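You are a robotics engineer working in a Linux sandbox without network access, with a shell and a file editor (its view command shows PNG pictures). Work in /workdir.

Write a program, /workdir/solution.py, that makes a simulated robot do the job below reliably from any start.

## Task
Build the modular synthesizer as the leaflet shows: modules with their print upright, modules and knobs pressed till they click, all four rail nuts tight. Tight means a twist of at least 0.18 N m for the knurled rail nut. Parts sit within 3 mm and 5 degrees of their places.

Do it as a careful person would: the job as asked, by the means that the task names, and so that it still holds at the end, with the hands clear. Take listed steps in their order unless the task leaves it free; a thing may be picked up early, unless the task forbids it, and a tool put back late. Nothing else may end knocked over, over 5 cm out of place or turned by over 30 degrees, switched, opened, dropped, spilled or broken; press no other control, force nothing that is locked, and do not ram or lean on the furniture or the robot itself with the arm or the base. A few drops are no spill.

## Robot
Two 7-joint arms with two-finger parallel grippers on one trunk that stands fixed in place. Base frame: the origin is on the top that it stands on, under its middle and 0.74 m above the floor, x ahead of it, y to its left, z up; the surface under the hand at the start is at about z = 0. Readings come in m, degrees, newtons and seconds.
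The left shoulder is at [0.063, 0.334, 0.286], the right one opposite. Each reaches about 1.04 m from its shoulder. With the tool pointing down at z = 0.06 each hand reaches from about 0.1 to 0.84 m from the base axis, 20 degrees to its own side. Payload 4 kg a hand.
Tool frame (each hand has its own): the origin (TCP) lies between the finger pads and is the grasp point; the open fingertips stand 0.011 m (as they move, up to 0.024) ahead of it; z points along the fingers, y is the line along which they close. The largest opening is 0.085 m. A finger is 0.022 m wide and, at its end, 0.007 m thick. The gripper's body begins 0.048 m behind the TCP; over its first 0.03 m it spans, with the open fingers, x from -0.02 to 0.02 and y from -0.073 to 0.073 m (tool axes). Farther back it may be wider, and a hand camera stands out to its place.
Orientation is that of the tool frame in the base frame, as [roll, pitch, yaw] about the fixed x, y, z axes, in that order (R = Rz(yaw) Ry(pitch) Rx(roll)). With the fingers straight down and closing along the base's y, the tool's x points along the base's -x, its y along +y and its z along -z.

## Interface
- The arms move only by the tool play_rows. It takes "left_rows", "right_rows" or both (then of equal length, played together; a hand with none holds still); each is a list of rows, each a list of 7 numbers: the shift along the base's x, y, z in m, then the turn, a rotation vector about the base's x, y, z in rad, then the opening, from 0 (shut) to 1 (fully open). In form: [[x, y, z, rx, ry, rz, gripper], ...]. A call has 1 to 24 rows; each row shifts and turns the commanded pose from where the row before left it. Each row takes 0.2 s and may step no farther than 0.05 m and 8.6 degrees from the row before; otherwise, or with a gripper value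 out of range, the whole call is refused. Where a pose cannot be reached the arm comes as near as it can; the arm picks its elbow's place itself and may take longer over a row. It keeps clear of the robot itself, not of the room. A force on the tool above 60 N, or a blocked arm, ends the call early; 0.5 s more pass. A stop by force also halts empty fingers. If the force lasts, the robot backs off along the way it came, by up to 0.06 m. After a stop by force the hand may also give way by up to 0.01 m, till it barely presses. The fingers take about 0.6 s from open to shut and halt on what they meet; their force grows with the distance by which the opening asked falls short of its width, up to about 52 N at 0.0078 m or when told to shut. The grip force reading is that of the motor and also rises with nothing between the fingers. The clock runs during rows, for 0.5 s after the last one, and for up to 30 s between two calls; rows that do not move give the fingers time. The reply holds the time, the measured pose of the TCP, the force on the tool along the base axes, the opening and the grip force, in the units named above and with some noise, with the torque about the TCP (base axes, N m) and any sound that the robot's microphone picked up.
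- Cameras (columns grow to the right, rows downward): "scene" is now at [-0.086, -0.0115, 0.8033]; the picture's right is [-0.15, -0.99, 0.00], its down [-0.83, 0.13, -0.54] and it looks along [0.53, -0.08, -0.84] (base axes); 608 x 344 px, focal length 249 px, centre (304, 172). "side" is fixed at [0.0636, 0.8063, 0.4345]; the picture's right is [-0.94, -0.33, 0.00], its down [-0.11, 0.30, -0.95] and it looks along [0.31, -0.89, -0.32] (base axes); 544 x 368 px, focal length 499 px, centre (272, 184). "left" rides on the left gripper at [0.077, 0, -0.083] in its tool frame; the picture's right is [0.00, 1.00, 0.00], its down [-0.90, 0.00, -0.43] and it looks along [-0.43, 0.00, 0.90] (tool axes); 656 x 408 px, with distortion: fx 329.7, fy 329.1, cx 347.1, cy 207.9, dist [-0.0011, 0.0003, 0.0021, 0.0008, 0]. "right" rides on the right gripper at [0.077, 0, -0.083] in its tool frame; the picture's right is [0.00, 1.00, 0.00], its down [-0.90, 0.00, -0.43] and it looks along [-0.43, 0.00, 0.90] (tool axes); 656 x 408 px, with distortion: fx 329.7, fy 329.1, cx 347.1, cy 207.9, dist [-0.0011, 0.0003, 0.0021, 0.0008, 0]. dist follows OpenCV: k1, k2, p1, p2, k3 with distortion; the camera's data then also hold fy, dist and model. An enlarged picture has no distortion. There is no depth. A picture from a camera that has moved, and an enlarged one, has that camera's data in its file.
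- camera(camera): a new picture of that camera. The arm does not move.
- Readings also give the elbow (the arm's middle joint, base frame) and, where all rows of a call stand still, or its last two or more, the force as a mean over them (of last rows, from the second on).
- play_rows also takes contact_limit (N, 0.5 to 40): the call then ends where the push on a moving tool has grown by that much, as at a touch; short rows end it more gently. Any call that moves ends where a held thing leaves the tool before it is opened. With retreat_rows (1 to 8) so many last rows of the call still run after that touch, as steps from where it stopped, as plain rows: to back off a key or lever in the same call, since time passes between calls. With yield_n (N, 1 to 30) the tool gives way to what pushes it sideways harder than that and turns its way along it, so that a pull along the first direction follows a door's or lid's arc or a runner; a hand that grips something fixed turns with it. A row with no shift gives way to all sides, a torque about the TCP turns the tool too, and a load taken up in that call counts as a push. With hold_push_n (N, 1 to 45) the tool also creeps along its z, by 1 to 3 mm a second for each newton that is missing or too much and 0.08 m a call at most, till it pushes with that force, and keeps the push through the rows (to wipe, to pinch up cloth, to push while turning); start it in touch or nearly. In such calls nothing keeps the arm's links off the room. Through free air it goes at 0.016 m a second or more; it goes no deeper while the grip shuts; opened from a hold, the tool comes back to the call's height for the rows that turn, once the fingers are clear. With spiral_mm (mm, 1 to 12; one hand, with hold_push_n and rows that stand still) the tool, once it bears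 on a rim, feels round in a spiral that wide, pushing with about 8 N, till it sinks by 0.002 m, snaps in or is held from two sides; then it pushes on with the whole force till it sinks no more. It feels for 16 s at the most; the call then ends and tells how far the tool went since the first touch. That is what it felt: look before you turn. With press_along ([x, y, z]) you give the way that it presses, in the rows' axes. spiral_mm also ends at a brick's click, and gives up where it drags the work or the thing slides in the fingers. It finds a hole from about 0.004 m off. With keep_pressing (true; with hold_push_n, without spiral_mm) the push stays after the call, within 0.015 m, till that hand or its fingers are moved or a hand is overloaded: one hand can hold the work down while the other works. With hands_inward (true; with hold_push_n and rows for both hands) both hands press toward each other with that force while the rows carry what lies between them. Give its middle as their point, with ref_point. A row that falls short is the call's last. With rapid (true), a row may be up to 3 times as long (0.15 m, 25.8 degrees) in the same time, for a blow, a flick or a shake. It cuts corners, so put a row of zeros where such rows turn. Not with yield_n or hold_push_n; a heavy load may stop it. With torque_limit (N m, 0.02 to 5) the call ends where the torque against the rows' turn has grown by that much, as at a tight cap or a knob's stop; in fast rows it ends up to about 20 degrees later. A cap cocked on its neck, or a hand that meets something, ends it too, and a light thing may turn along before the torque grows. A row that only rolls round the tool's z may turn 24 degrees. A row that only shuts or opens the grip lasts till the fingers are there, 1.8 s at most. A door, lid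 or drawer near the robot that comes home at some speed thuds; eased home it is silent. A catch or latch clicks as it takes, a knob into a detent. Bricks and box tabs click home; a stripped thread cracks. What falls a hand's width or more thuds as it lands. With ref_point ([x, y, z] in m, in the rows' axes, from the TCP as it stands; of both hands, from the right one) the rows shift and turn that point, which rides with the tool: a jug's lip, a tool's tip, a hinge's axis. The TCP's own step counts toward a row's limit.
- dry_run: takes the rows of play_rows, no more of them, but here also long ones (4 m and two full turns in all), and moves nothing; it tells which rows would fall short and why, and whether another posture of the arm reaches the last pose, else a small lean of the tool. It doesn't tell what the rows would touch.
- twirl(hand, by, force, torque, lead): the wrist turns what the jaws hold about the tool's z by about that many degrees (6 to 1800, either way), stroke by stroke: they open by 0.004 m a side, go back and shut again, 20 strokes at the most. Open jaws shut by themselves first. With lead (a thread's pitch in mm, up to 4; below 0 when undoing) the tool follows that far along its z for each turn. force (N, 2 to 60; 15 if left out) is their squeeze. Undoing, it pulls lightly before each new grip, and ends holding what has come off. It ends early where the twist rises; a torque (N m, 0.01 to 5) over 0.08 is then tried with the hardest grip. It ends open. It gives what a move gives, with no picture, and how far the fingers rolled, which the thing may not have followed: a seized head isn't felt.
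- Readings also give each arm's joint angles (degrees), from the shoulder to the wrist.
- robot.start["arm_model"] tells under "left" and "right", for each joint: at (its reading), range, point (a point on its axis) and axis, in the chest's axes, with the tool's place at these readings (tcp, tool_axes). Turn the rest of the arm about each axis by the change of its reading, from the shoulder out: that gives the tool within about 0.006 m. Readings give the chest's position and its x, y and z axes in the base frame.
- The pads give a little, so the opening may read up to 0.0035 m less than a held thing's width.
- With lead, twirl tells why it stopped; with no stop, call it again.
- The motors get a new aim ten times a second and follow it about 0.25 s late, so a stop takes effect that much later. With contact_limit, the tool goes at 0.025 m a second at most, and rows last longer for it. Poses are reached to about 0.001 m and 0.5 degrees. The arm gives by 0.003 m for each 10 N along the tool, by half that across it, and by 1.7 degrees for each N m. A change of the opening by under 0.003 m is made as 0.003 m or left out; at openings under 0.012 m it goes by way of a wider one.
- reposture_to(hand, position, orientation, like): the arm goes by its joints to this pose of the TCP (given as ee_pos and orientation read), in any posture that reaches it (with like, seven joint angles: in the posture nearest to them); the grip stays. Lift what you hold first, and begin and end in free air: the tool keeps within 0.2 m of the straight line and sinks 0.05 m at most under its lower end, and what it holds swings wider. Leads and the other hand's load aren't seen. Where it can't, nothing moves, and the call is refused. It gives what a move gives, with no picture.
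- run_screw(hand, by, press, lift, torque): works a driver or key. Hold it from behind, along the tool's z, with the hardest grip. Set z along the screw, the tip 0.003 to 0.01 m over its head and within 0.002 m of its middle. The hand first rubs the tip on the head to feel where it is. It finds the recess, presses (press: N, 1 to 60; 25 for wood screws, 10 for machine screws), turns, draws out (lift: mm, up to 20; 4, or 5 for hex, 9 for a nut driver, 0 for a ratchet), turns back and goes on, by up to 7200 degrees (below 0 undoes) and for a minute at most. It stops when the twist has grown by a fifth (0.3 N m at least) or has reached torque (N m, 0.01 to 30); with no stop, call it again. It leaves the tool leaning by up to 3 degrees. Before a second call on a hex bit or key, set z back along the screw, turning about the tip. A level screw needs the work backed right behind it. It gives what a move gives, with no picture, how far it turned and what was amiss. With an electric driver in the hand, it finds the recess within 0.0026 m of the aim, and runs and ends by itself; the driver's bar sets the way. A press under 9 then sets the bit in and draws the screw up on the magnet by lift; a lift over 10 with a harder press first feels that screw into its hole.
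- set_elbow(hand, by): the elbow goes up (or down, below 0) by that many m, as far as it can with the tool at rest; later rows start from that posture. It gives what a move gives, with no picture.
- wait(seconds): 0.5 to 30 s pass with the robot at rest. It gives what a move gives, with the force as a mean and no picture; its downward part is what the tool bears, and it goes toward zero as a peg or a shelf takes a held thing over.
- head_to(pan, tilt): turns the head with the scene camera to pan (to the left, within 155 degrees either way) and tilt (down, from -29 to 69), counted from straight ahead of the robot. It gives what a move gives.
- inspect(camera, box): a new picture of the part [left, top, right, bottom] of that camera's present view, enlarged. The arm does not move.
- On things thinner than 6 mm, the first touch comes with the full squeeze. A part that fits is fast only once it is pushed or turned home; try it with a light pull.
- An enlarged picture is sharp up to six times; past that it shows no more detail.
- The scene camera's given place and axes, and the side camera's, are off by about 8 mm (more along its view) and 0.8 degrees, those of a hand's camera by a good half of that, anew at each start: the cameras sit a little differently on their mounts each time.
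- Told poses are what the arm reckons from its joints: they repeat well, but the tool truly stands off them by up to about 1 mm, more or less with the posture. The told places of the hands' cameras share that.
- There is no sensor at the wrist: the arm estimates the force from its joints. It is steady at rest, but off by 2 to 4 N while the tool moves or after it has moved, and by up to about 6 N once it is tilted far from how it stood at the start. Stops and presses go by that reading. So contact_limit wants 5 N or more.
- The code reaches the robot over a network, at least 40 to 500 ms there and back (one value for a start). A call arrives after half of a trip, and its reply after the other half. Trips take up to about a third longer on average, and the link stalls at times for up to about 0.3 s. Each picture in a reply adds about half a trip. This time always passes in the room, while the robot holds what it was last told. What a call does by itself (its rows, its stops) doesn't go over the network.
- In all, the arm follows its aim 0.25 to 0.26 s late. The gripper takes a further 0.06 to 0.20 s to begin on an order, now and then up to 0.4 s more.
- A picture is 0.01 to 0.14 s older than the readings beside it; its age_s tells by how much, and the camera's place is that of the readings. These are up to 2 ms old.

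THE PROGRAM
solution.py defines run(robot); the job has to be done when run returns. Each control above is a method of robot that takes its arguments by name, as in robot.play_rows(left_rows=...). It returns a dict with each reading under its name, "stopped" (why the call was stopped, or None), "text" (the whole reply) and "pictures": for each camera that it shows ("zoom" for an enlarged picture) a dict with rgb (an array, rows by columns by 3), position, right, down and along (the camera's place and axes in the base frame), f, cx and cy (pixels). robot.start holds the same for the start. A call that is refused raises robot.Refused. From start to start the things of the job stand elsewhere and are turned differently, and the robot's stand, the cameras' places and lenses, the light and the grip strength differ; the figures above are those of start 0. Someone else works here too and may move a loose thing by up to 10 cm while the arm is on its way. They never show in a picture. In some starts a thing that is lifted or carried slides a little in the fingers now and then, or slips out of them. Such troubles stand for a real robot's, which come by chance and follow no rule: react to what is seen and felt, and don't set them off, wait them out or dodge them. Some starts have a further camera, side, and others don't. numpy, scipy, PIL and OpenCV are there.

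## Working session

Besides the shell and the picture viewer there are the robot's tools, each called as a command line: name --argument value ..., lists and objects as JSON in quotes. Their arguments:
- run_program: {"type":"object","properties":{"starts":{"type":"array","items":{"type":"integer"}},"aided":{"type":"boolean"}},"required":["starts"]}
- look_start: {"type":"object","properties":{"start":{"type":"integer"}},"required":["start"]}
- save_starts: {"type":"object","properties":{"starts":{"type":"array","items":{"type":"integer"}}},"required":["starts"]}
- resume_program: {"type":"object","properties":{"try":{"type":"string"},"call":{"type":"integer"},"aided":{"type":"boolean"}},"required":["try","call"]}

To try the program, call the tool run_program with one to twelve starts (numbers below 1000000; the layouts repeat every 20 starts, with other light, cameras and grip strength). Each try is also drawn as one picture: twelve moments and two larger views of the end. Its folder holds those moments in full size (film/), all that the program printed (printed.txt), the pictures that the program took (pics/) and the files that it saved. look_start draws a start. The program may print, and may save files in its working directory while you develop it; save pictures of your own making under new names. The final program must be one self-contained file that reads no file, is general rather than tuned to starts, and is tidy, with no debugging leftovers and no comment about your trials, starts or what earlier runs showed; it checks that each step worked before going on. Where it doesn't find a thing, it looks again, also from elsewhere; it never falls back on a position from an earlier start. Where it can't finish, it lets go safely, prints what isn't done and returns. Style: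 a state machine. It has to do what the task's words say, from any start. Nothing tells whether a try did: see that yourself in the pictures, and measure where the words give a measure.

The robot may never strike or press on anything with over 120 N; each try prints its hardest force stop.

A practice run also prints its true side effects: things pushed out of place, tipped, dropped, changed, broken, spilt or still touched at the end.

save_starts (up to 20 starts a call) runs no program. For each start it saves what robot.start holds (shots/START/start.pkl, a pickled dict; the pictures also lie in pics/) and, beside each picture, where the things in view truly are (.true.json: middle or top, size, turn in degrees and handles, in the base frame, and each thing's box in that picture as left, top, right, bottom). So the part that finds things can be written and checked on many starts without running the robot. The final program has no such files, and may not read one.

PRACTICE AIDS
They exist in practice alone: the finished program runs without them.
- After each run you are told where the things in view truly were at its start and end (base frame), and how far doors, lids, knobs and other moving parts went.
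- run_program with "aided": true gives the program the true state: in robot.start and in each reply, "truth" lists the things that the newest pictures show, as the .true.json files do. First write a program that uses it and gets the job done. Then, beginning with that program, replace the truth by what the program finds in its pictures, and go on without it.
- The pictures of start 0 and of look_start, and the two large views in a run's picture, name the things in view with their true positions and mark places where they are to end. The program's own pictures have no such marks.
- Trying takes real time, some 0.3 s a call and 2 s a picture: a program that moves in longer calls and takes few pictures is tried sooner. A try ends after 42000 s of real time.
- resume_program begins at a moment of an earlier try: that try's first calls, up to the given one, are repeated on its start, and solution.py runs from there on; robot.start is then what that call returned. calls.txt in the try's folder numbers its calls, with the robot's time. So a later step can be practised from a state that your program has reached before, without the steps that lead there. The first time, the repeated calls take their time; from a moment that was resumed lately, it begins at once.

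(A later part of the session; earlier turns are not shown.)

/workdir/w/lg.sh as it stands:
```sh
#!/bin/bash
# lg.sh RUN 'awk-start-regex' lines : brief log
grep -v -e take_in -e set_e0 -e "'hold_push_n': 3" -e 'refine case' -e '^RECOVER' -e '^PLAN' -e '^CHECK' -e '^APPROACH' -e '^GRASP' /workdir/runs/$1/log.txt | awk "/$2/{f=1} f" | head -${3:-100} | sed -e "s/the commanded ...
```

View /workdir/w/a.png

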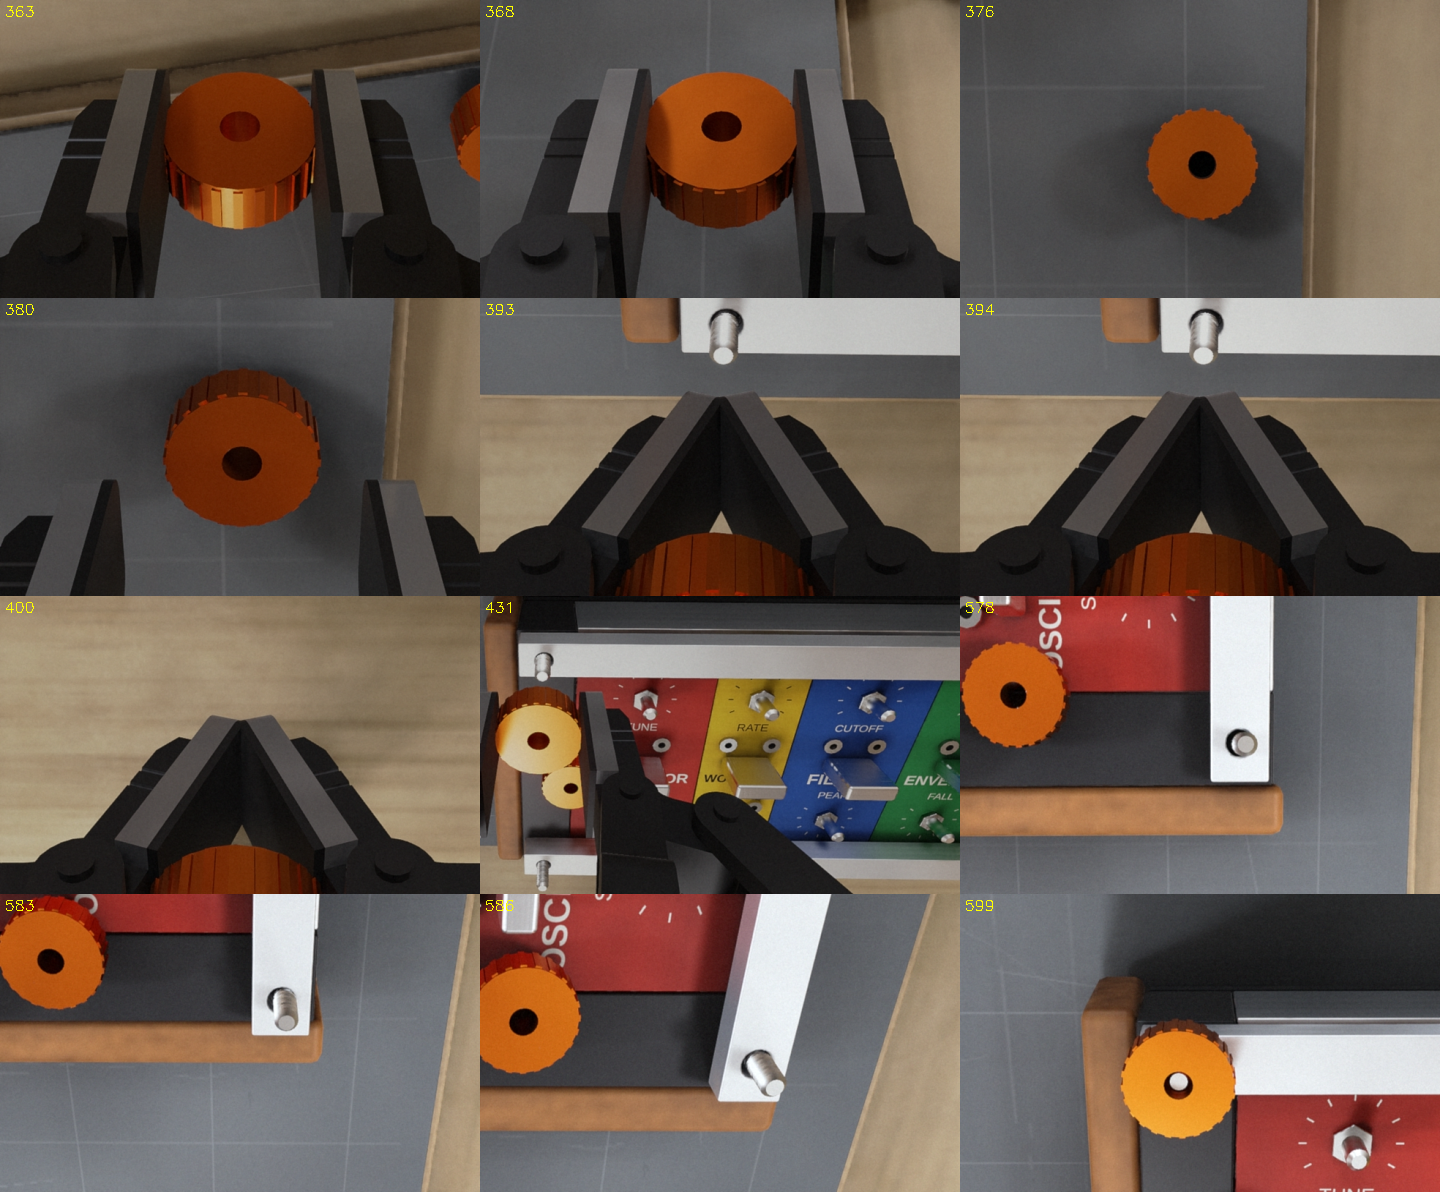

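```bash
cd /workdir && sed -n 330,560p src/c_parts.py
```

```text
        best = []
        for score, pose in sorted(ranked, key=lambda entry: -entry[0]):
            if len(best) < count and all(angle_between(pose[:3, 2], other[:3, 2]) > 20 for _, other in best):
                best.append((score, pose))
        return best

    def in_doubt(self, fit):
        return tilt_of(fit.pose) > 3

    def measure(self, views, guess, blockers, floors):
        """Tries the part standing and lying on each floor, and leaning anyhow. Hidden edges count as missing."""
        middle = apply(guess, self.middle)
        rises = sorted(np.arange(-6, 7) * 0.002, key=abs)
        ways = [((middle[2], rises, directions(200), 6), (0.003, 0.003, 0.003, 12, 12, 0), 0.0)]
        for floor in floors:
            ways.append(((floor + self.height / 2, [0], [Z], 1), (0.002, 0.002, 0.001, 1.5, 1.5, 0), 0.15))
            ways.append(((floor + self.lying_height, [0], circle(0, 0, 0, 1, ANY, 48).points, 8),
                         (0.002, 0.001, 0.002, 2, 8, 0), 0.08))
        fits = []
        for search, slack, favour in ways:
            for score, pose in self.guesses(views, middle, *search):
                fit = fit_pose(views, self.edges, pose, slack, (), (0.003, 0.002, 0.001, 0.0006))
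                fits.append((fit.share + score + favour, fit))
        return self.rested(views, max(fits, key=lambda entry: entry[0])[1], (), floors)


def spots(view, feature, z, centre, radius, inner, outer, least):
    """Places at height z where a feature is greater in a small disc than in nearly all of a ring round it."""
    cell = 0.001
    steps = np.arange(-int(radius / cell), int(radius / cell) + 1) * cell
    x, y = np.meshgrid(steps + centre[0], steps + centre[1])
    grid = np.stack([x, y, 0 * x + z], axis=-1)
    blur = max(0.5 * cell * view.scale((*centre, z)), 0.3)
    image = view.sample(view.project(grid), cv2.GaussianBlur(feature, (0, 0), blur))
    u, v = np.meshgrid(*[np.arange(-int(outer[1] / cell), int(outer[1] / cell) + 1) * cell] * 2)
    distance, sector = np.hypot(u, v), np.floor(np.arctan2(v, u) / (np.pi / 4)) % 8
    masks = [distance <= inner] + [(distance >= outer[0]) & (distance <= outer[1]) & (sector == k) for k in range(8)]
    disc, *ring = [cv2.filter2D(image, -1, np.float32(mask / mask.sum())) for mask in masks]
    scores = ndimage.uniform_filter(disc - np.sort(ring, axis=0)[-2], 3)
    peaks = (scores == ndimage.maximum_filter(scores, 21)) & (scores > least)
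    return [(float(score), place) for score, place in zip(scores[peaks], grid[peaks])
            if view.sees(place + circle(0, 0, 0, outer[0], ANY, 8).points).all()]


class Nut(RoundPart):
    """An orange knurled wheel on a collar."""

    name = "rail nut"
    settles, lying_height = 18, 0.0127
    overlook, entry, bearing = 0.033, 0.016, (0.002, 0.0088)
    width, pinch_height, pinch_depth = 0.0256, 0.01, 0.007

    def __init__(self):
        super().__init__([(0.0066, 0, 0.0047), (0.01265, 0.0047, 0.015)],
                         [(0.0032, 0.015, 1, DARK, 20), (0.0032, 0, -1, DARK, 12), (0.0066, 0, -1, ANY, 20)],
                         np.array([0.3, -0.3, -0.9]))

    def edges(self, eye):
        edges = super().edges(eye)
        edges.tint[edges.points[:, 2] > self.height - 1e-6] = ANY
        return edges

    @staticmethod
    def likeness(rgb):
        red, green, blue = np.moveaxis(rgb, 2, 0)
        measures = ((red - 2 * blue) / (red + 0.03) - 0.15) / 0.4, (0.8 - green / (red + 0.01)) / 0.1, \
            ((green - blue) / (red + 0.03) - 0.08) / 0.1
        return np.prod(np.clip(measures, 0, 1), axis=0)

    def sightings(self, view, centre, radius, floor=MAT_TOP):
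        found = spots(view, self.likeness(view.rgb), floor + 0.009, centre, radius, 0.008, (0.02, 0.024), 0.45)
        return [(score, flat(*(place - self.middle))) for score, place in found]


class Knob(RoundPart):
    """A black ribbed knob with a cream cap, on which a pale line is the pointer."""

    name = "knob"
    settles, lying_height = 27, 0.0095
    overlook, entry, bearing = 0.032, 0.015, (-0.003, 0.005)
    width, pinch_height, pinch_depth = 0.0194, 0.0115, 0.007
    cap = 0.0069

    def __init__(self):
        super().__init__([(0.01045, 0, 0.003), (0.0097, 0.003, 0.0147), (0.00905, 0.0147, 0.0163)],
                         [(self.cap, 0.017, 1, BRIGHT, 36), (0.0031, 0, -1, DARK, 16)], DARK)
        self.height, self.middle = 0.017, np.array([0, 0, 0.0085])

    @staticmethod
    def likeness(rgb):
        return -np.log(np.maximum(rgb[..., 0] - 0.5 * rgb[..., 2], 0) + 0.06)

    def shades(self, view, pose):
        shades = super().shades(view, pose)
        if (view.eye - apply(pose, self.height * Z)) @ pose[:3, 2] > 0:
            shades.append((self.cap, self.height, self.height, 0.4 - 0.9 * max(pose[2, 2], 0)))
        return shades

    def sightings(self, view, centre, radius, floor=MAT_TOP):
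        light = np.log(view.rgb.max(axis=2) + 0.04)
        size = int(0.05 * view.scale((*centre, floor))) | 1
        around = cv2.medianBlur(np.uint8(view.rgb.max(axis=2) * 255), min(size, 151)).astype(np.float32) / 255
        dark = np.clip((np.log(around + 0.04) - light - 0.3) / 0.5, 0, 1)
        caps = spots(view, light, floor + 0.014, centre, radius, 0.0045, (0.0076, 0.0096), 0.5)
        blots = spots(view, dark, floor + 0.006, centre, radius, 0.011, (0.017, 0.021), 0.2)
        found = [(0.85 * score, flat(*(place - self.middle))) for score, place in blots if score > 0.45]
        for score, place in caps:
            blot = max([0] + [s for s, p in blots if np.hypot(*(p - place)[:2]) < 0.014])
            found.append((0.45 + 0.2 * score + 0.5 * blot, flat(*(place - self.height * Z))))
        return found

    def pointer(self, view, pose):
        """By how much the pointer stands off the pose's y, or None where the picture does not show it.

        It is a strip that is bluer than the cap on both its sides, or else lighter or darker.
        """
        ring = circle(0, 0, 0, 1, ANY, 180)
        lines = np.linspace(0.0022, 0.006, 16)[:, None, None] * ring.along + self.height * Z
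        if unit(view.eye - pose[:3, 3]) @ pose[:3, 2] < 0.5 or not view.sees(apply(pose, lines[-1])).all():
            return None
        left, middle, right = (np.log(np.mean([view.colours(apply(pose, lines + (aside + k * 0.0002) * ring.outward))
                                               for k in (-1, 0, 1)], axis=(0, 1)) + 0.02) for aside in (-0.0012, 0, 0.0012))
        profile = sum(np.maximum(np.minimum((middle - left) @ tint, (middle - right) @ tint), 0)
                      for tint in ((-1, 0, 1), (0, 0, 0.5), (0, 0, -0.5)))
        profile = ndimage.gaussian_filter1d(profile, 1.5, mode="wrap")
        best = int(np.argmax(profile))
        if profile[best] < max(0.012, 2.5 * np.roll(profile, -best)[15:-15].max()):
            return None
        near = np.arange(-8, 9)
        weights = np.maximum(profile[(best + near) % len(profile)] - profile[best] / 3, 0)
        return wrap(2 * (best + near @ weights / weights.sum()))


RAIL, NUT, KNOB = Rail(), Nut(), Knob()


class Place:
    """Where a part belongs, in the case's frame, and how far it has got there."""

    def __init__(self, part, pose, label):
        self.part, self.pose, self.label = part, pose, label
        self.filled = self.fast = False
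        self.turns = 0.0


class Case:
    """The case with the parts that are fitted so far. Its places are listed in the leaflet's order."""

    half_length, half_width = 0.166, 0.072

    def __init__(self):
        self.pose = np.eye(4)
        seat = DECK - PANEL_TOP
        self.places = [Place(module, flat(SLOTS[module.slot], 0, seat), module.name) for module in MODULES]
        sides = ((-1, "lower"), (1, "upper"))
        self.places += [Place(RAIL, flat(0, side * STUD_Y, DECK), f"{name} rail") for side, name in sides]
        self.places += [Place(NUT, flat(end * STUD_X, side * STUD_Y, DECK + RAIL.height), f"{name} {hand} rail nut")
                        for side, name in sides for end, hand in ((-1, "left"), (1, "right"))]
        self.places += [Place(KNOB, flat(SLOTS[module.slot], y, DECK + KNOB_GAP),
                              f"{'upper' if y > 0 else 'lower'} knob of the {module.name}")
                        for module in MODULES for y in module.shafts]
        self.own_blocks = [centred_box(0.0012, 0.052, 0, 0.0424, x) for x in SLOT_EDGES[1:-1]]
        self.own_edges = Edges()
        for side in (-1, 1):
            self.own_blocks += [centred_box(0.127, 0.0083, 0, CASE_RAIL_TOP, y=side * STUD_Y),
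                                centred_box(0.0127, 0.069, 0, DECK, x=side * 0.1398),
                                centred_box(0.0066, self.half_width, 0, 0.0457, x=side * 0.1594)]
            self.own_blocks += [Drum(0.003, DECK, STUD_TOP, flat(side * STUD_X, y)) for y in (-STUD_Y, STUD_Y)]
            inner, outer = sorted((side * 0.0524, side * 0.0691))
            self.own_edges += rectangle(-0.1268, 0.1268, inner, outer, CASE_RAIL_TOP, BRIGHT, 0.005)
            for x, (y, outward) in itertools.product((-0.116, 0.116), ((inner, -Y), (outer, Y))):
                self.own_edges += line((x - 0.011, y, CASE_RAIL_TOP), (x + 0.011, y, CASE_RAIL_TOP), outward, BRIGHT)
            self.own_edges += line((side * 0.1525, -0.055, 0.0457), (side * 0.1525, 0.055, 0.0457), -side * X, WOOD, 0.005)
            for x in SLOT_EDGES[1:-1] + side * 0.0016:
                self.own_edges += line((x, -0.05, 0.0424), (x, 0.05, 0.0424), side * X, BRIGHT, 0.008)
            for x in SLOTS + side * 0.003:
                self.own_edges += line((x, -0.028, 0.0182), (x, 0.028, 0.0182), side * X, GOLD, 0.008)

    def open_places(self, part=None):
        return [place for place in self.places if not place.filled and part in (None, place.part)]

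    def fitted_blocks(self):
        return [block.moved(place.pose) for place in self.places if place.filled for block in place.part.blocks]

    def blocks(self):
        """All of its blocks, in the base frame."""
        body = centred_box(self.half_length, self.half_width, 0, 0.0424)
        return [block.moved(self.pose) for block in [body] + self.own_blocks + self.fitted_blocks()]

    def edges(self, eye):
        edges = self.own_edges
        for place in self.places[:len(MODULES)]:
            if place.filled:
                edges += place.part.edges(apply(inverse(place.pose), eye)).moved(place.pose)
        for block in self.fitted_blocks():
            edges = edges[~block.hides(eye, edges.points)]
        return edges

    def outline(self):
        return apply(self.pose, centred_box(self.half_length, self.half_width, 0.04, 0.05).surface(0.02))

    def shows_fitted(self, view, place, goal):
        """Tells whether a picture shows the part of a place at that pose."""
        others = [block.moved(self.pose @ other.pose) for other in self.places[self.places.index(place) + 1:]
                  if other.filled for block in other.part.blocks]
        fit = fit_pose([view], place.part.edges, goal, (0.001, 0.001, 0, 0, 0, 0.2), others, (0.002, 0.001, 0.0006))
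        return fit.share > 0.4 and place.part.is_at(fit.pose, goal)

    def patches(self):
        """The case from above, as coloured rectangles (x0, x1, y0, y1, colour)."""
        patches = [(-0.174, 0.174, -0.08, 0.08, GREY), (-0.166, 0.166, -0.072, 0.072, (0.7, 0.42, 0.22)),
                   (-0.153, 0.153, -0.072, 0.072, (0.22, 0.21, 0.22)), (-0.127, 0.127, -0.069, 0.069, METAL),
                   (-0.127, 0.127, -0.052, 0.052, (0.08, 0.15, 0.1))]
        patches += [(x - 0.002, x + 0.002, -0.052, 0.052, (0.5, 0.5, 0.5)) for x in SLOT_EDGES[1:-1]]
        for place in self.places:
            x, y = place.pose[:2, 3]
            if place.filled and place.part in MODULES:
                patches.append((x - place.part.half, x + place.part.half, -PANEL_HALF, PANEL_HALF, place.part.colour))
            elif place.filled and place.part is RAIL:
                patches.append((-RAIL.half_length, RAIL.half_length, y - RAIL.half_width, y + RAIL.half_width, METAL))
        return patches

    def spot(self, view, centre, radius, cell=0.004):
        """Its rough pose in a picture, both ways round."""
        found = match_patches(view, view.rgb, self.patches(), MAT_TOP + CASE_RAIL_TOP, centre, radius, cell,
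                              range(0, 360, 4), 1)
        return [flat(x, y, MAT_TOP, yaw + half_turn) for _, x, y, yaw in found for half_turn in (0, 180)]

    def refine(self, view, pose, blockers=(), reach=0.005, swing=0.7):
        pose = search_pose([view], self.edges, pose, reach, swing, blockers)
        return fit_pose([view], self.edges, pose, (0.003, 0.003, 0.001, 0.15, 0.15, 1), blockers)
```

```bash
cd /workdir && cat src/e_bench.py
```

```text
# ---------------------------------------------------------------- what stands on the table

MAT_HALF, MAT_GREY = (0.18, 0.45), (0.1768, 0.4465)
MAT_SURROUNDS, TABLE_HALF = 0.17, 0.71
CLOTH_HEIGHT, RACK_HEIGHT, NEXT_TABLE_HEIGHT = 0.11, 1.2, 0.22
LEAFLET_HALF, LEAFLET_HEIGHT, LEAFLET_LEAN, LEAFLET_GAP = 0.21, 0.3, 26, 0.02


class Relief:
    """A map of the height of things, to keep the tool clear of them."""

    CELL, CORNER, SHAPE = 0.002, np.array([-0.3, -1.2]), (650, 1200)

    def __init__(self, blocks, ground):
        height = np.zeros(self.SHAPE, np.float32)
        for corners in sorted((block.surface(1.0) for block in blocks), key=lambda points: points[:, 2].max()):
            cells = np.rint((corners[:, :2] - self.CORNER) / self.CELL).astype(np.int32)
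            cv2.fillConvexPoly(height, cv2.convexHull(cells[:, ::-1]), float(corners[:, 2].max()))
        self.maps = {0: np.maximum(height, ground)}

    @classmethod
    def cells(cls):
        return cls.CORNER + np.stack(np.indices(cls.SHAPE), axis=-1) * cls.CELL

    def height(self, points, margin=0):
        """The greatest height within so many cells of each point."""
        if margin not in self.maps:
            disc = cv2.getStructuringElement(cv2.MORPH_ELLIPSE, (2 * margin + 1,) * 2)
            self.maps[margin] = cv2.dilate(self.maps[0], disc)
        index = np.clip(np.rint((points[..., :2] - self.CORNER) / self.CELL).astype(int), 0, np.array(self.SHAPE) - 1)
        return self.maps[margin][index[..., 0], index[..., 1]]

    def gap(self, points, margin=0, floor=0.0):
        return float(np.min(points[..., 2] - np.maximum(self.height(points, margin), floor)))

    def hides(self, eye, points, margin=0):
        line_of_sight = points[..., None, :] + (eye - points)[..., None, :] * np.linspace(0, 0.9, 90)[:, None]
        return np.any(self.height(line_of_sight, margin) > line_of_sight[..., 2] + 0.002, axis=-1)


class Thing:
    """A loose part; the score tells how sure its sighting is.

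    It keeps the camera places that showed it poorly, and the (hand, pose) with which it was tried.
    """

    def __init__(self, part, pose, score):
        self.part, self.pose, self.score = part, pose, score
        self.symmetry = part.symmetry
        self.failures = self.stagings = 0
        self.fitted_at = None
        self.poor_eyes, self.tried = [], []

    @property
    def middle(self):
        return apply(self.pose, self.part.middle)

    def blocks(self):
        return [block.moved(self.pose) for block in self.part.blocks]

    def outline(self):
        return apply(self.pose, self.part.shape(0.05))

    def covers(self, point):
        return min(block.distance(point) for block in self.blocks()) < 0.004


def mat_edges(eye):
    return rectangle(-MAT_GREY[0], MAT_GREY[0], -MAT_GREY[1], MAT_GREY[1], 0, -WOOD, 0.008)


def leaflet_edges(eye):
    end, up = LEAFLET_HALF * Y, 0.2 * turn(Y, LEAFLET_LEAN) @ Z
    return line(end, end + up, Y, ANY, 0.005) + line(-end, up - end, -Y, ANY, 0.005) + line(-end, end, -X, ANY, 0.02)


def cloth_mask(view):
    """Above zero where a picture shows the blue-green cloth, below zero where it shows something else."""
    red, green, blue = np.moveaxis(cv2.GaussianBlur(view.rgb, (0, 0), 1), 2, 0)
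    cloth = (np.minimum(green, blue) - red > 0.12 * green + 0.01) & (np.abs(green - blue) < 0.3 * np.maximum(green, blue))
    cloth = cv2.morphologyEx(np.uint8(cloth), cv2.MORPH_OPEN, np.ones((5, 5), np.uint8))
    return np.float32(cv2.morphologyEx(cloth, cv2.MORPH_CLOSE, np.ones((21, 21), np.uint8))) - 0.5


class Bench:
    """What is known of the table: the mat, the case, the loose parts and what else is in the way."""

    def __init__(self, shoulders):
        self.case = Case()
        self.mat = np.eye(4)
        self.loose = []
        self.mistaken = []
        self.columns = [Drum(0.055, 0, 0.35, flat(x, y)) for x, y in [(0, 0)] + [s[:2] for s in shoulders]]
        self.ground = self.cloth = np.zeros(Relief.SHAPE, np.float32)

    def place_mat(self, pose, views=()):
        """Sets the mat, the leaflet behind it, the next table on its left, the cloth and the clothes rack on its right."""
        self.mat = pose
        cells = Relief.cells()
        local = apply(inverse(pose), np.dstack([cells, 0 * cells[..., 0]]))
        middle, half = self.leaflet_span(views)
        behind = local[..., 0] - MAT_HALF[0] - LEAFLET_GAP + 0.004
        leaflet = np.clip(behind / np.tan(np.radians(LEAFLET_LEAN - 3)), 0, LEAFLET_HEIGHT)
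        leaflet *= (np.abs(local[..., 1] - middle) < half) & (behind < 0.25)
        mat = MAT_TOP * np.all(np.abs(local[..., :2]) < MAT_HALF, axis=-1)
        beside = RACK_HEIGHT * (local[..., 1] < -TABLE_HALF) + NEXT_TABLE_HEIGHT * (local[..., 1] > TABLE_HALF)
        self.ground = np.float32(np.maximum.reduce([leaflet, mat, beside]))
        cloth = self.carve(cells[::2, ::2], views) * (np.abs(local[::2, ::2, 1]) > MAT_HALF[1])
        self.cloth = np.float32(cloth.repeat(2, axis=0).repeat(2, axis=1))

    def leaflet_span(self, views):
        """The leaflet's middle along the mat and half its width, with more room where it does not show well."""
        guesses = [self.mat @ flat(MAT_HALF[0] + LEAFLET_GAP, y, -MAT_TOP) for y in np.arange(-0.12, 0.121, 0.015)]
        fit = max((fit_pose(views, leaflet_edges, guess, (0.003, 0.01, 0, 0, 1, 1), (), (0.01, 0.005, 0.003))
                   for guess in guesses), key=lambda fit: fit.share)
        if fit.share < 0.55:
            return 0.0, LEAFLET_HALF + 0.08
        return apply(inverse(self.mat), fit.pose[:3, 3])[1], LEAFLET_HALF + 0.005

    @staticmethod
    def carve(cells, views):
        """The height up to which every picture of a place shows cloth there."""
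        height = np.zeros(cells.shape[:2])
        masks = [cloth_mask(view) for view in views]
        for z in np.arange(0.01, CLOTH_HEIGHT + 0.001, 0.01) if views else ():
            points = np.dstack([cells, np.full(cells.shape[:2], z)])
            votes = np.array([view.sample(view.project(points), mask) for view, mask in zip(views, masks)])
            maybe = votes.max(axis=0) > 0
            votes = votes[:, maybe] * np.array([view.sees(points[maybe]) for view in views])
            maybe[maybe] = (votes.max(axis=0) > 0) & (votes.min(axis=0) >= 0)
            height[ndimage.binary_opening(maybe, iterations=3)] = z
        return height

    def fit_mat(self, views):
        blockers = self.case.blocks()
        pose = search_pose(views, mat_edges, self.mat, 0.13, 0, blockers)
        pose = search_pose(views, mat_edges, pose, 0.012, 2, blockers)
        fit = fit_pose(views, mat_edges, pose, (0.005, 0.005, 0, 0, 0, 1), blockers, (0.005, 0.003))
        if fit.share < 0.25:
            raise Trouble("the mat's edges were not seen")
        self.place_mat(fit.pose, views)

    def relief(self, without=None, least_reach=0.0, lean=False):
        """A lean relief leaves out doubtful sightings and the cloth's soft outside."""
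        blocks = self.columns + self.case.blocks()
        for thing in self.loose:
            if thing is not without and thing.part.reach > least_reach and thing.score > (0.7 if lean else 0.3):
                blocks += thing.blocks()
        cloth = cv2.erode(self.cloth, np.ones((13, 13), np.uint8)) * 0.8 if lean else self.cloth
        return Relief(blocks, np.maximum(self.ground, cloth))

    def beyond_mat(self, point):
        return float(np.max(np.abs(apply(inverse(self.mat), point)[:2]) - MAT_HALF))

    def over_case(self, point, margin=0.0):
        x, y, _ = np.abs(apply(inverse(self.case.pose), point))
        return x < self.case.half_length + margin and y < self.case.half_width + margin

    def floors(self, point):
        """The heights on which a part near that point may rest."""
        beyond = self.beyond_mat(point)
        floors = [z for z, there in ((0.0, beyond > -0.02), (MAT_TOP, beyond < 0.02)) if there]
        if self.over_case(point, 0.01):
            floors = floors * (not self.over_case(point, -0.015)) + [MAT_TOP + DECK]
        return floors

    def things(self, part):
        return [thing for thing in self.loose if thing.part is part]

    def blockers(self, without=None):
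        return self.case.blocks() + [b for thing in self.loose if thing is not without for b in thing.blocks()]

    def take_out(self, thing):
        """Notes that a thing is in the hand; doubtful ones on the case are forgotten where they would be too many."""
        self.loose.remove(thing)
        others = sorted(self.things(thing.part), key=lambda other: -other.score)
        for other in others[len(self.case.open_places(thing.part)) - 1:]:
            if self.over_case(other.middle):
                self.loose.remove(other)

    def doubt(self, thing, eye):
        """Notes that a close look did not show the thing; the second time it counts as something else."""
        thing.poor_eyes.append(eye)
        thing.score = min(thing.score, 1.0) * 0.7
        if len(thing.poor_eyes) >= 2 + (thing.stagings > 0):
            self.loose.remove(thing)
            self.mistaken.append(thing)

    def take_in(self, view, on_case=False):
        """Brings the loose parts up to date with a picture; on_case also looks for them on top of the case."""
        centre = view.on_plane(np.array([view.width, view.height]) / 2, MAT_TOP)[:2]
        radius = min(1.1 * (view.eye[2] - MAT_TOP), 0.42)
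        parts = list(dict.fromkeys(place.part for place in self.case.open_places()))
        for part in parts:
            screen = self.relief(least_reach=part.reach * 1.001 if part.reach < 0.05 else 1.0)
            found = []
            for score, pose in part.sightings(view, centre, radius):
                middle = apply(pose, part.middle)
                floor = self.floors(middle)[0] if len(self.floors(middle)) == 1 else MAT_TOP
                if floor < MAT_TOP:
                    pose = shifted(pose, (middle - view.eye) * (floor - MAT_TOP) / (middle - view.eye)[2])
                if self.beyond_mat(middle) < MAT_SURROUNDS and not screen.hides(view.eye, apply(pose, part.middle), 1):
                    found.append(Thing(part, pose, score * (0.8 if self.beyond_mat(middle) > 0.07 else 1)))
            if on_case:
                found += self.strays(view, part)
            self.merge(part, found, view, screen)

    def strays(self, view, part):
        """Parts that lie on top of the case, out of their places."""
        fitted = [Thing(place.part, self.case.pose @ place.pose, 0) for place in self.case.places
                  if place.filled and (place.part is part or place.part.lying_height)]
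        floor = MAT_TOP + min(DECK, self.case.open_places(part)[0].pose[2, 3] + 0.012)
        found = [Thing(part, pose, 0.8 * score) for score, pose in part.sightings(view, self.case.pose[:2, 3], 0.18, floor)]
        return [thing for thing in found if self.over_case(thing.middle)
                and not any(other.covers(thing.middle) for other in fitted)]

    def merge(self, part, found, view, screen):
        """Matches sightings with known things, and keeps as many as may be there."""
        unseen, seen = self.things(part), []
        for new in sorted(found, key=lambda thing: -thing.score):
            if any(other.covers(new.middle) for other in seen + self.mistaken if other.part is part):
                continue
            if part is KNOB and any(nut.covers(new.middle) for nut in self.things(NUT)):
                continue
            old = next((thing for thing in unseen if thing.covers(new.middle)), None)
            if old is None:
                self.loose.append(new)
            else:
                unseen.remove(old)
                has_moved = np.linalg.norm((new.middle - old.middle)[:2]) > 0.02 and view.sees(new.outline()).all()
                if has_moved or (old.score <= 1.5 and new.score > 0.9 * old.score):
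                    old.pose = new.pose
                old.score = new.score if has_moved else max(old.score, new.score)
            seen.append(old or new)
        for thing in unseen:
            if view.sees(thing.middle + circle(0, 0, 0, 0.03, ANY, 8).points).all() and not screen.hides(view.eye, thing.middle, 4):
                thing.score = min(thing.score, 1.0) * 0.6
        room = len(self.case.open_places(part)) + 1
        for thing in sorted(self.things(part), key=lambda thing: -thing.score)[room:]:
            self.loose.remove(thing)
```

```bash
cd /workdir && w/lg.sh 020_start52 'lower rail' 60 230 | sed -e 's/ kn[0-9.]*([-0-9,]*)//g'; ls runs/020_start52 | grep -v '^v0' 
```

```text
SEAT [306 t465] lower rail offsets [-1.1 -0.1 0.1 -1.0 -0.1 -1.4]
   [308 t469.6] r play_11 {lim: 6} p[290.3 -75.4 84.4] o[180.0, 0.1, 89.9] F[-1.6, -0.3, 1.9] w0.0147  
   [309 t471.2] r play_5 {push: 7} p[290.3 -75.4 84.4] o[180.0, 0.0, 89.9] F[-2.4, -1.2, 8.9] w0.0147  
RELEASE [309 t471] offsets [-0.1 0.5 -0.9 0.5 0.5 -0.4]
    shows_fitted v314 lower rail True [-0.6 -0.1 0.0][ 0.    0.   -0.04] share 0.95 
CHOOSE [314 t476] r elbow 0.68 j[ 31  19 -20 118  10  43  31]
FIND [314 t476] clamp rail [456.0 -82.4 22.0]
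    measure v[319] clamp rail [454.6 -84.1 11.0] yaw 89.48 tilt 0.00 share 1.00 
    grasp (False, False)None 
    grasp (True, False)None 
    grasp (True, True)None 
!! plan: there is no room to take the clamp rail
CHOOSE [319 t482] r elbow 0.70 j[ 38  11  -1 112  10  43 -37]
FIND [319 t482] clamp rail [454.6 -84.1 22.0]
    measure v[323] clamp rail [454.7 -84.3 11.0] yaw 89.49 tilt 0.00 share 1.00 
    grasp (False, False)None 
    grasp (True, False)None 
    grasp (True, True)None 
!! plan: there is no room to take the clamp rail
CHOOSE [323 t485] r elbow 0.70 j[ 39  11  -1 112  11  43 -38]
FIND [323 t485] clamp rail [454.7 -84.3 22.0]
    measure v[327] clamp rail [454.6 -84.5 11.0] yaw 89.47 tilt 0.00 share 1.00 
    grasp (False, False)None 
    grasp (True, False)None 
    grasp (True, True)None 
!! plan: there is no room to take the clamp rail
CHOOSE [327 t489] r elbow 0.70 j[ 39  11  -1 111  11  43 -38]
FIND [327 t489] clamp rail [475.3 -150.3 22.0]
    measure v[331] clamp rail [477.1 -126.1 11.0] yaw 89.44 tilt 0.00 share 0.35 
CHOOSE [331 t492] r elbow 0.70 j[ 30   9   0 115   7  41 -25]
FIND [331 t492] clamp rail [475.3 -150.3 22.0]
    measure v[335] clamp rail [464.8 -119.4 11.0] yaw 89.41 tilt 0.00 share 0.43 
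    measure v[335, 338] clamp rail [454.8 -84.8 11.0] yaw 89.46 tilt 0.00 share 1.00 
    grasp (False, False)None 
    grasp (True, False)None 
    grasp (True, True)None 
!! plan: there is no room to take the clamp rail
CHOOSE [338 t499] r elbow 0.69 j[ 27  15   0 102   0  61 -18]
FIND [338 t499] clamp rail [454.8 -84.8 22.0]
    measure v[342] clamp rail [454.8 -84.2 11.0] yaw 89.48 tilt 0.00 share 1.00 
    grasp (False, False)None 
    grasp (True, False)None 
    grasp (True, True)None 
!! plan: there is no room to take the clamp rail
CHOOSE [342 t502] r elbow 0.70 j[ 43  11   4 112   9  43 -36]
FIND [342 t502] clamp rail [454.8 -84.2 22.0]
    measure v[346] clamp rail [454.6 -84.2 11.0] yaw 89.50 tilt 0.00 share 1.00 
    grasp (False, False)None 
    grasp (True, False)None 
    grasp (True, True)None 
!! plan: there is no room to take the clamp rail
CHOOSE [346 t505] r elbow 0.70 j[ 43  11   4 112   9  43 -36]
FIND [346 t505] clamp rail [454.6 -84.5 22.0]
    measure v[350] clamp rail [454.5 -84.2 11.0] yaw 89.49 tilt 0.00 share 1.00 
    grasp (False, False)None 
    grasp (True, False)None 
    grasp (True, True)None 
!! plan: there is no room to take the clamp rail
CHOOSE [350 t509] r elbow 0.70 j[ 44  11   4 112   9  43 -36]
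FIND [350 t509] clamp rail [454.5 -84.2 22.0]
calls.txt
film
film.png
jobs.pkl
log.txt
pics
printed.txt
solution.py
views.pkl
```

```bash
cd /workdir && n=$(grep -n '!!' runs/020_start70/log.txt | head -1 | cut -d: -f1); sed -n "$((n-25)),$((n+45))p" runs/020_start70/log.txt | sed -e "s/the commanded pose is now the measured one//" -e 's/ real [0-9]*//' | cut -c1-250; grep '!!' runs/020_start70/log.txt | cut -c1-100 | sort | uniq -c
```

```text
      1 !! Not done: upper knob of the output module
      1 !! approach: the knob is not where it was
      8 !! find: the right hand has no way theresed: -e expression #1, char 5: invalid usage of line address 0
```

```bash
cd /workdir && n=$(grep -n '!! grasp' runs/020_start52/log.txt | head -1 | cut -d: -f1); sed -n "$((n-14)),$((n+22))p" runs/020_start52/log.txt | sed -e "s/the commanded pose is now the measured one//" -e 's/ real [0-9]*//' -e 's/ kn[0-9.]*([-0-9,]*)//g'| cut -c1-250; echo; n=$(grep -n '!! find' runs/020_start70/log.txt | head -1 | cut -d: -f1); sed -n "$((n-12)),$((n+25))p" runs/020_start70/log.txt | sed -e "s/the commanded pose is now the measured one//" -e 's/ real [0-9]*//' | cut -c1-250
```

```text
   [263 t407.2] r play_4 {'hold_push_n': 3} p[350.2 -253.7 86.6] o[180.0, 0.6, 90.0] F[1.5, -1.0, 2.0] w0.0081  
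CHECK [264 t409] 
    refine case v266 [350.4 -150.6 10.6] yaw -89.99 tilt 0.23 moved [-0.0 -0.2 -0.2] yaw 0.01 share 0.96 doubt 0.09 
    shows_fitted v267 output module True [-0.1 -0.1 -0.0][0.   0.   0.01] share 0.96 
CHOOSE [267 t410] r elbow 0.69 j[ 11  13  -4 126   2  40  72]
FIND [267 t410] clamp rail [475.0 -150.2 22.0]
    take_in v271 cl0.9(475,-148) cl0.9(523,-148) ra0.9(470,-445) ra0.9(575,-323) ra0.6(208,394) ra1.0(603,-555) ra0.9(476,-580) 
    measure v[272] clamp rail [475.5 -149.7 11.0] yaw 89.29 tilt 0.00 share 1.00 
PLAN [272 t416] 
    grasp right cost 0.7 direct True lean -0 yaw 269 
APPROACH [272 t416] 
    refine v276 moved [-0.2 -0.6 -0.0] yaw -0.02 share 1.00 
GRASP [276 t424] 
   [278 t427.7] r play_8 {'contact_limit': 10} p[476.8 -76.7 45.8] o[180.0, 0.0, 89.5] F[-1.0, 0.1, 3.3] w0.0261 stopped in row 6 (right hand): TOUCH 
!! grasp: the fingers did not get down to the clamp rail: stopped in row 6 (right hand): the force on the tool changed by as much as was asked; the commanded pose now lies on the row's line, as far along as the tool got
RECOVER [278 t428] 
   [282 t432.1] r set_e0 {} p[475.2 -104.6 204.6] o[180.0, -10.2, 89.6] F[-0.9, 1.4, 0.5] w0.0261  [array([  9,  26, -18,  94,  -1,  55,  64], dtype=int32)]
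    take_in v284 cl0.6(475,-150) cl0.9(523,-148) ra0.9(470,-445) ra0.9(575,-323) ra0.6(208,394) ra1.0(603,-555) ra0.9(476,-580) cl0.8(454,-81) 
CHOOSE [284 t434] r elbow 0.66 j[  9  26 -18  94  -1  55  64]
FIND [284 t434] clamp rail [523.6 -148.8 22.0]
    take_in v287 cl0.4(475,-150) cl0.9(523,-150) ra0.9(470,-445) ra0.9(577,-325) ra0.6(208,394) ra1.0(603,-555) ra0.9(476,-580) cl0.8(455,-82) 
    measure v[288] clamp rail [525.5 -149.9 11.0] yaw 90.68 tilt 0.00 share 1.00 
PLAN [288 t439] 
    grasp right cost 0.7 direct True lean 0 yaw -89 
APPROACH [288 t439] 
    refine v292 moved [-0.2 -0.2 -0.0] yaw 0.02 share 1.00 
GRASP [292 t446] 
   [298 t456.1] r play_8 {'contact_limit': 10} p[525.0 -76.3 37.3] o[-180.0, -0.2, 90.7] F[-0.7, -0.2, 1.3] w0.0261  
ALIGN [301 t461] 
   [304 t464.6] r set_e0 {} p[288.9 -75.8 122.9] o[179.9, 0.4, 90.0] F[-0.2, -0.5, 1.4] w0.0147  [array([ 33,  22, -19, 120,  11,  39,  29], dtype=int32)]
    in_hand v305 [0.1 -0.1 0.0][0.   0.   0.09] share 0.91 
    refine case v306 [350.2 -150.2 11.2] yaw -90.06 tilt 0.19 moved [-0.2 0.4 0.6] yaw -0.07 share 0.93 doubt 0.18 
SEAT [306 t465] lower rail offsets [-1.1 -0.1 0.1 -1.0 -0.1 -1.4]
   [308 t469.6] r play_11 {'contact_limit': 6} p[290.3 -75.4 84.4] o[180.0, 0.1, 89.9] F[-1.6, -0.3, 1.9] w0.0147  
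   [309 t471.2] r play_5 {'hold_push_n': 7} p[290.3 -75.4 84.4] o[180.0, 0.0, 89.9] F[-2.4, -1.2, 8.9] w0.0147  
RELEASE [309 t471] offsets [-0.1 0.5 -0.9 0.5 0.5 -0.4]
   [310 t472.6] r play_4 {'hold_push_n': 3} p[290.1 -75.3 84.3] o[180.0, 0.0, 90.0] F[-1.2, 0.0, 1.6] w0.0147  

   [76 t118.4] r set_e0 {} p[355.6 -448.2 270.9] o[179.9, -22.1, 0.1] F[0.4, -0.8, 0.2] w0.0852  [array([  9, -12,  35, 127,  -3,  43,  28], dtype=int32)]
   [79 t123.8] r repos0 {} p[210.5 -483.9 351.2] o[-179.4, -18.4, -0.9] F[0.8, -1.1, -0.4] w0.0852  [array([  7, -16,  29, 113,   0,  60,  22], dtype=int32), array([-46, -22,  14, 117, -10,  75,  61], dtype=int32), array([-46, -22,  14, 117, -11,  75
   [80 t126.8] r repos0 {} p[156.4 -449.1 354.6] o[-179.9, -21.9, 0.1] F[-0.6, -2.2, 0.8] w0.0852  [array([-46, -22,  14, 117, -11,  75,  61], dtype=int32), array([-99, -27,   0, 120, -21,  90, 100], dtype=int32), array([-93, -27,   2, 120, -20,  89,
    take_in v56 os0.9(419,382) en0.9(435,-133) ou0.7(497,362) cl0.9(475,102) cl0.9(423,102) kn1.0(294,-185) kn1.0(330,-96) 
    take_in v59 os0.9(420,380) en0.9(435,-133) ou0.7(503,384) cl0.9(475,102) cl0.9(423,102) kn1.0(294,-185) kn1.0(330,-96) fi0.9(450,496) ou0.7(595,527) kn0.4(232,456) 
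    take_in v63 os0.9(420,380) en0.9(435,-133) ou0.7(503,384) cl0.9(475,102) cl0.9(423,102) kn1.0(294,-185) kn1.0(330,-96) fi0.9(450,496) kn0.4(232,456) wo0.8(197,435) ou0.9(269,334) ra0.6(161,686) ra0.5(160,644) 
    take_in v70 os0.9(420,380) en0.9(435,-133) ou0.7(503,384) cl0.9(475,102) cl0.9(423,102) kn1.0(294,-185) kn1.0(333,-92) fi0.9(450,496) kn0.4(232,456) wo0.8(197,435) ou0.9(269,334) ra0.6(161,686) ra0.5(160,644) kn0.9(316,-240) kn0.8(281,-291) kn0.8
    take_in v73 os0.9(420,380) en0.9(434,-134) ou0.7(503,384) cl0.9(474,101) cl0.9(426,101) kn1.0(294,-185) kn1.0(333,-92) fi0.9(450,496) kn0.4(232,456) wo0.8(197,435) ou0.9(269,334) ra0.6(161,686) kn0.9(314,-240) kn0.9(279,-291) kn0.8(163,-67) kn0.8
    take_in v77 os0.9(420,380) en0.9(434,-134) ou0.7(503,384) cl0.9(474,101) cl0.9(426,101) kn1.0(295,-182) kn1.0(333,-92) fi0.9(450,496) kn0.4(232,456) wo0.8(197,435) ou0.9(269,334) ra0.6(161,686) kn0.9(314,-240) kn0.9(279,-291) kn0.8(163,-67) kn0.5
    take_in v83 os0.9(420,380) en0.9(434,-134) ou0.7(503,384) cl0.9(474,101) cl0.9(426,101) kn1.0(296,-182) kn1.0(333,-92) fi0.9(450,496) kn0.4(232,456) wo0.8(197,435) ou0.9(269,334) ra0.6(161,686) kn0.9(316,-240) kn0.9(280,-291) kn0.8(163,-67) kn0.5
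CHOOSE [83 t129] r elbow 0.67 j[-93 -25   3 135 -21  73 103]
FIND [83 t129] oscillator module [420.6 380.9 39.0]
!! find: the right hand has no way there
RECOVER [83 t129] 
CHOOSE [83 t129] r elbow 0.67 j[-93 -25   3 135 -21  73 103]
FIND [83 t129] oscillator module [420.6 380.9 39.0]
!! find: the right hand has no way there
RECOVER [83 t129] 
CHOOSE [83 t129] r elbow 0.67 j[-93 -25   3 135 -21  73 103]
FIND [83 t129] oscillator module [420.6 380.9 39.0]
!! find: the right hand has no way there
RECOVER [83 t129] 
CHOOSE [83 t129] r elbow 0.67 j[-93 -25   3 135 -21  73 103]
FIND [83 t129] oscillator module [420.6 380.9 39.0]
!! find: the right hand has no way there
RECOVER [83 t129] 
CHOOSE [83 t129] r elbow 0.67 j[-93 -25   3 135 -21  73 103]
FIND [83 t129] oscillator module [420.6 380.9 39.0]
!! find: the right hand has no way there
RECOVER [83 t129] 
CHOOSE [83 t129] r elbow 0.67 j[-93 -25   3 135 -21  73 103]
FIND [83 t129] oscillator module [420.6 380.9 39.0]
!! find: the right hand has no way there
RECOVER [83 t129] 
CHOOSE [83 t129] r elbow 0.67 j[-93 -25   3 135 -21  73 103]
FIND [83 t129] oscillator module [420.6 380.9 39.0]
!! find: the right hand has no way there
RECOVER [83 t129] 
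```

```bash
cd /workdir && n=$(grep -n '!! find' runs/020_start70/log.txt | tail -1 | cut -d: -f1); sed -n "$((n)),$((n+8))p" runs/020_start70/log.txt | cut -c1-200; echo; grep -n -e '^FIND.*knob' -e 'measure.*knob' -e 'grasp ' -e '!!' -e '^SEARCH' runs/020_start70/log.txt | tail -62 | sed -e 's/ real [0-9]*//' | cut -c1-150
```

```text
!! find: the right hand has no way there
RECOVER [83 t129 real 232] 
CHOOSE [83 t129 real 232] r elbow 0.67 j[-93 -25   3 135 -21  73 103]
SEARCH [83 t129 real 232] 
   [86 t154.3] r set_e0 {} p[98.0 -461.3 211.7] o[-180.0, -22.3, 0.1] F[-0.6, -2.0, 0.5] w0.0852  [array([-93, -14,  22, 142, -17,  61, 123], dtype=int32)]
    take_in v87 en0.9(434,-134) ou0.7(503,384) cl0.9(474,101) cl0.9(426,101) kn1.0(296,-182) kn1.0(333,-92) fi0.9(450,496) kn0.4(232,456) wo0.8(197,435) ou0.9(269,334) ra0.6(161,686) kn0.9(316,-240) k
   [90 t161.8] r set_e0 {} p[258.3 -463.0 211.7] o[-179.9, -21.9, 0.1] F[-1.2, -1.5, 0.4] w0.0852  [array([-90, -12, -24, 140, -35,  47,  89], dtype=int32)]
    take_in v91 en0.9(434,-134) ou0.7(503,384) cl0.9(474,101) cl0.9(426,101) kn1.0(295,-181) kn1.0(333,-92) fi0.9(450,496) kn0.4(232,456) wo0.8(197,435) ou0.9(269,334) ra0.6(161,686) kn1.0(315,-239) k
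   [93 t168.5] r repos0 {} p[259.2 -462.1 211.5] o[-179.8, -21.9, 0.1] F[-1.1, -1.8, -0.9] w0.0852  [array([-90, -12, -24, 140, -35,  47,  89], dtype=int32), array([-58, -11,   0, 140, -28,  42,  77],

637:    measure v[926, 929] knob [187.0 -365.4 9.6] yaw 179.21 tilt 94.72 share 0.43 (3.7s)
639:FIND [929 t2203] knob [161.5 -69.1 16.5]
641:    measure v[933] knob [162.4 -64.1 -0.0] yaw -0.00 tilt 0.00 share 0.87 (3.6s)
644:    grasp right cost 10.8 direct False lean -12 yaw 186 
655:FIND [953 t2246] knob [210.4 -99.4 19.5]
658:    measure v[959] knob [210.1 -99.2 11.0] yaw -0.00 tilt 0.00 share 0.96 
661:    grasp left cost 3.3 direct True lean -0 yaw 235 
679:FIND [986 t2309] knob [430.6 119.9 18.9]
681:    measure v[991] knob [429.6 119.5 11.0] yaw -0.00 tilt 0.00 share 0.89 
684:    grasp left cost 3.0 direct True lean 0 yaw 173 
705:FIND [1014 t2354] knob [166.2 -64.7 16.5]
707:    measure v[1019] knob [177.5 -47.4 0.0] yaw -0.00 tilt 0.00 share 0.05 
709:FIND [1019 t2360] knob [166.2 -64.7 16.5]
711:    measure v[1023] knob [183.0 -77.3 20.5] yaw 90.42 tilt 92.71 share 0.27 (3.5s)
713:SEARCH [1023 t2368] 
723:FIND [1048 t2427] knob [339.4 -31.5 63.5]
725:    measure v[1052] knob [344.6 -27.1 65.8] yaw 80.95 tilt 93.76 share 0.33 
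727:FIND [1052 t2430] knob [249.4 -29.5 63.5]
729:    measure v[1056] knob [264.5 -21.9 67.3] yaw 81.01 tilt 89.67 share 0.25 
731:FIND [1056 t2436] knob [339.4 -31.5 63.5]
733:    measure v[1060] knob [326.7 -32.2 66.7] yaw -99.64 tilt 89.55 share 0.30 
735:FIND [1060 t2444] knob [249.4 -29.5 63.5]
737:    measure v[1064] knob [258.2 -20.9 65.1] yaw 154.37 tilt 97.53 share 0.36 
739:SEARCH [1064 t2450] 
743:FIND [1070 t2463] knob [352.4 246.5 63.5]
745:    measure v[1074] knob [351.3 246.5 66.7] yaw -6.47 tilt 89.42 share 0.29 
747:FIND [1074 t2467] knob [271.4 247.5 63.5]
749:    measure v[1078] knob [272.4 240.3 66.9] yaw -3.94 tilt 82.86 share 0.40 
750:    measure v[1078, 1081] knob [277.4 252.0 57.3] yaw 92.13 tilt 88.60 share 0.35 (4.6s)
752:FIND [1081 t2478] knob [352.4 246.5 63.5]
754:    measure v[1085] knob [348.7 244.0 67.3] yaw -99.47 tilt 90.35 share 0.34 
756:FIND [1085 t2487] knob [271.4 247.5 63.5]
758:    measure v[1089] knob [278.5 247.0 70.0] yaw 95.88 tilt 80.90 share 0.41 
759:    measure v[1089, 1092] knob [277.8 247.7 68.7] yaw 86.92 tilt 102.38 share 0.28 (4.2s)
761:SEARCH [1092 t2498] 
764:FIND [1096 t2509] knob [357.4 253.5 63.5]
767:    measure v[1101] knob [351.9 250.4 98.9] yaw -87.59 tilt 46.62 share 0.31 
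769:FIND [1101 t2514] knob [272.4 261.5 63.5]
771:    measure v[1105] knob [280.4 258.8 67.1] yaw 82.81 tilt 89.94 share 0.36 
773:FIND [1105 t2520] knob [357.4 253.5 63.5]
775:    measure v[1109] knob [350.1 253.7 61.8] yaw -80.93 tilt 67.73 share 0.30 
777:FIND [1109 t2526] knob [272.4 261.5 63.5]
779:    measure v[1113] knob [278.6 260.1 67.4] yaw 170.61 tilt 88.80 share 0.39 
781:    measure v[1113, 1117] knob [263.7 252.1 63.0] yaw -95.73 tilt 118.41 share 0.37 (3.6s)
783:SEARCH [1117 t2540] 
787:FIND [1121 t2551] knob [272.4 259.5 63.5]
789:    measure v[1125] knob [275.1 256.9 67.2] yaw 169.88 tilt 89.34 share 0.33 
791:FIND [1125 t2558] knob [272.4 259.5 63.5]
793:    measure v[1129] knob [272.9 252.0 67.2] yaw 2.13 tilt 90.69 share 0.40 
794:    measure v[1129, 1132] knob [278.8 260.3 67.7] yaw 87.69 tilt 85.15 share 0.31 (4.5s)
796:SEARCH [1132 t2573] 
799:FIND [1135 t2580] knob [276.4 259.5 63.5]
801:    measure v[1139] knob [276.9 256.5 59.3] yaw 78.41 tilt 62.52 share 0.37 
803:FIND [1139 t2583] knob [356.4 254.5 63.5]
805:    measure v[1143] knob [351.2 253.2 66.9] yaw 174.44 tilt 89.05 share 0.27 
807:FIND [1143 t2589] knob [356.4 254.5 63.5]
809:    measure v[1147] knob [343.6 261.0 81.6] yaw -75.31 tilt 59.23 share 0.41 
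810:    measure v[1147, 1150] knob [347.3 257.4 71.4] yaw -80.66 tilt 66.32 share 0.31 (4.4s)
812:FIND [1150 t2603] knob [276.4 259.5 63.5]
814:    measure v[1154] knob [284.2 258.1 66.9] yaw 84.15 tilt 90.87 share 0.29 
816:SEARCH [1154 t2610] 
818:!! Not done: upper knob of the output module
```

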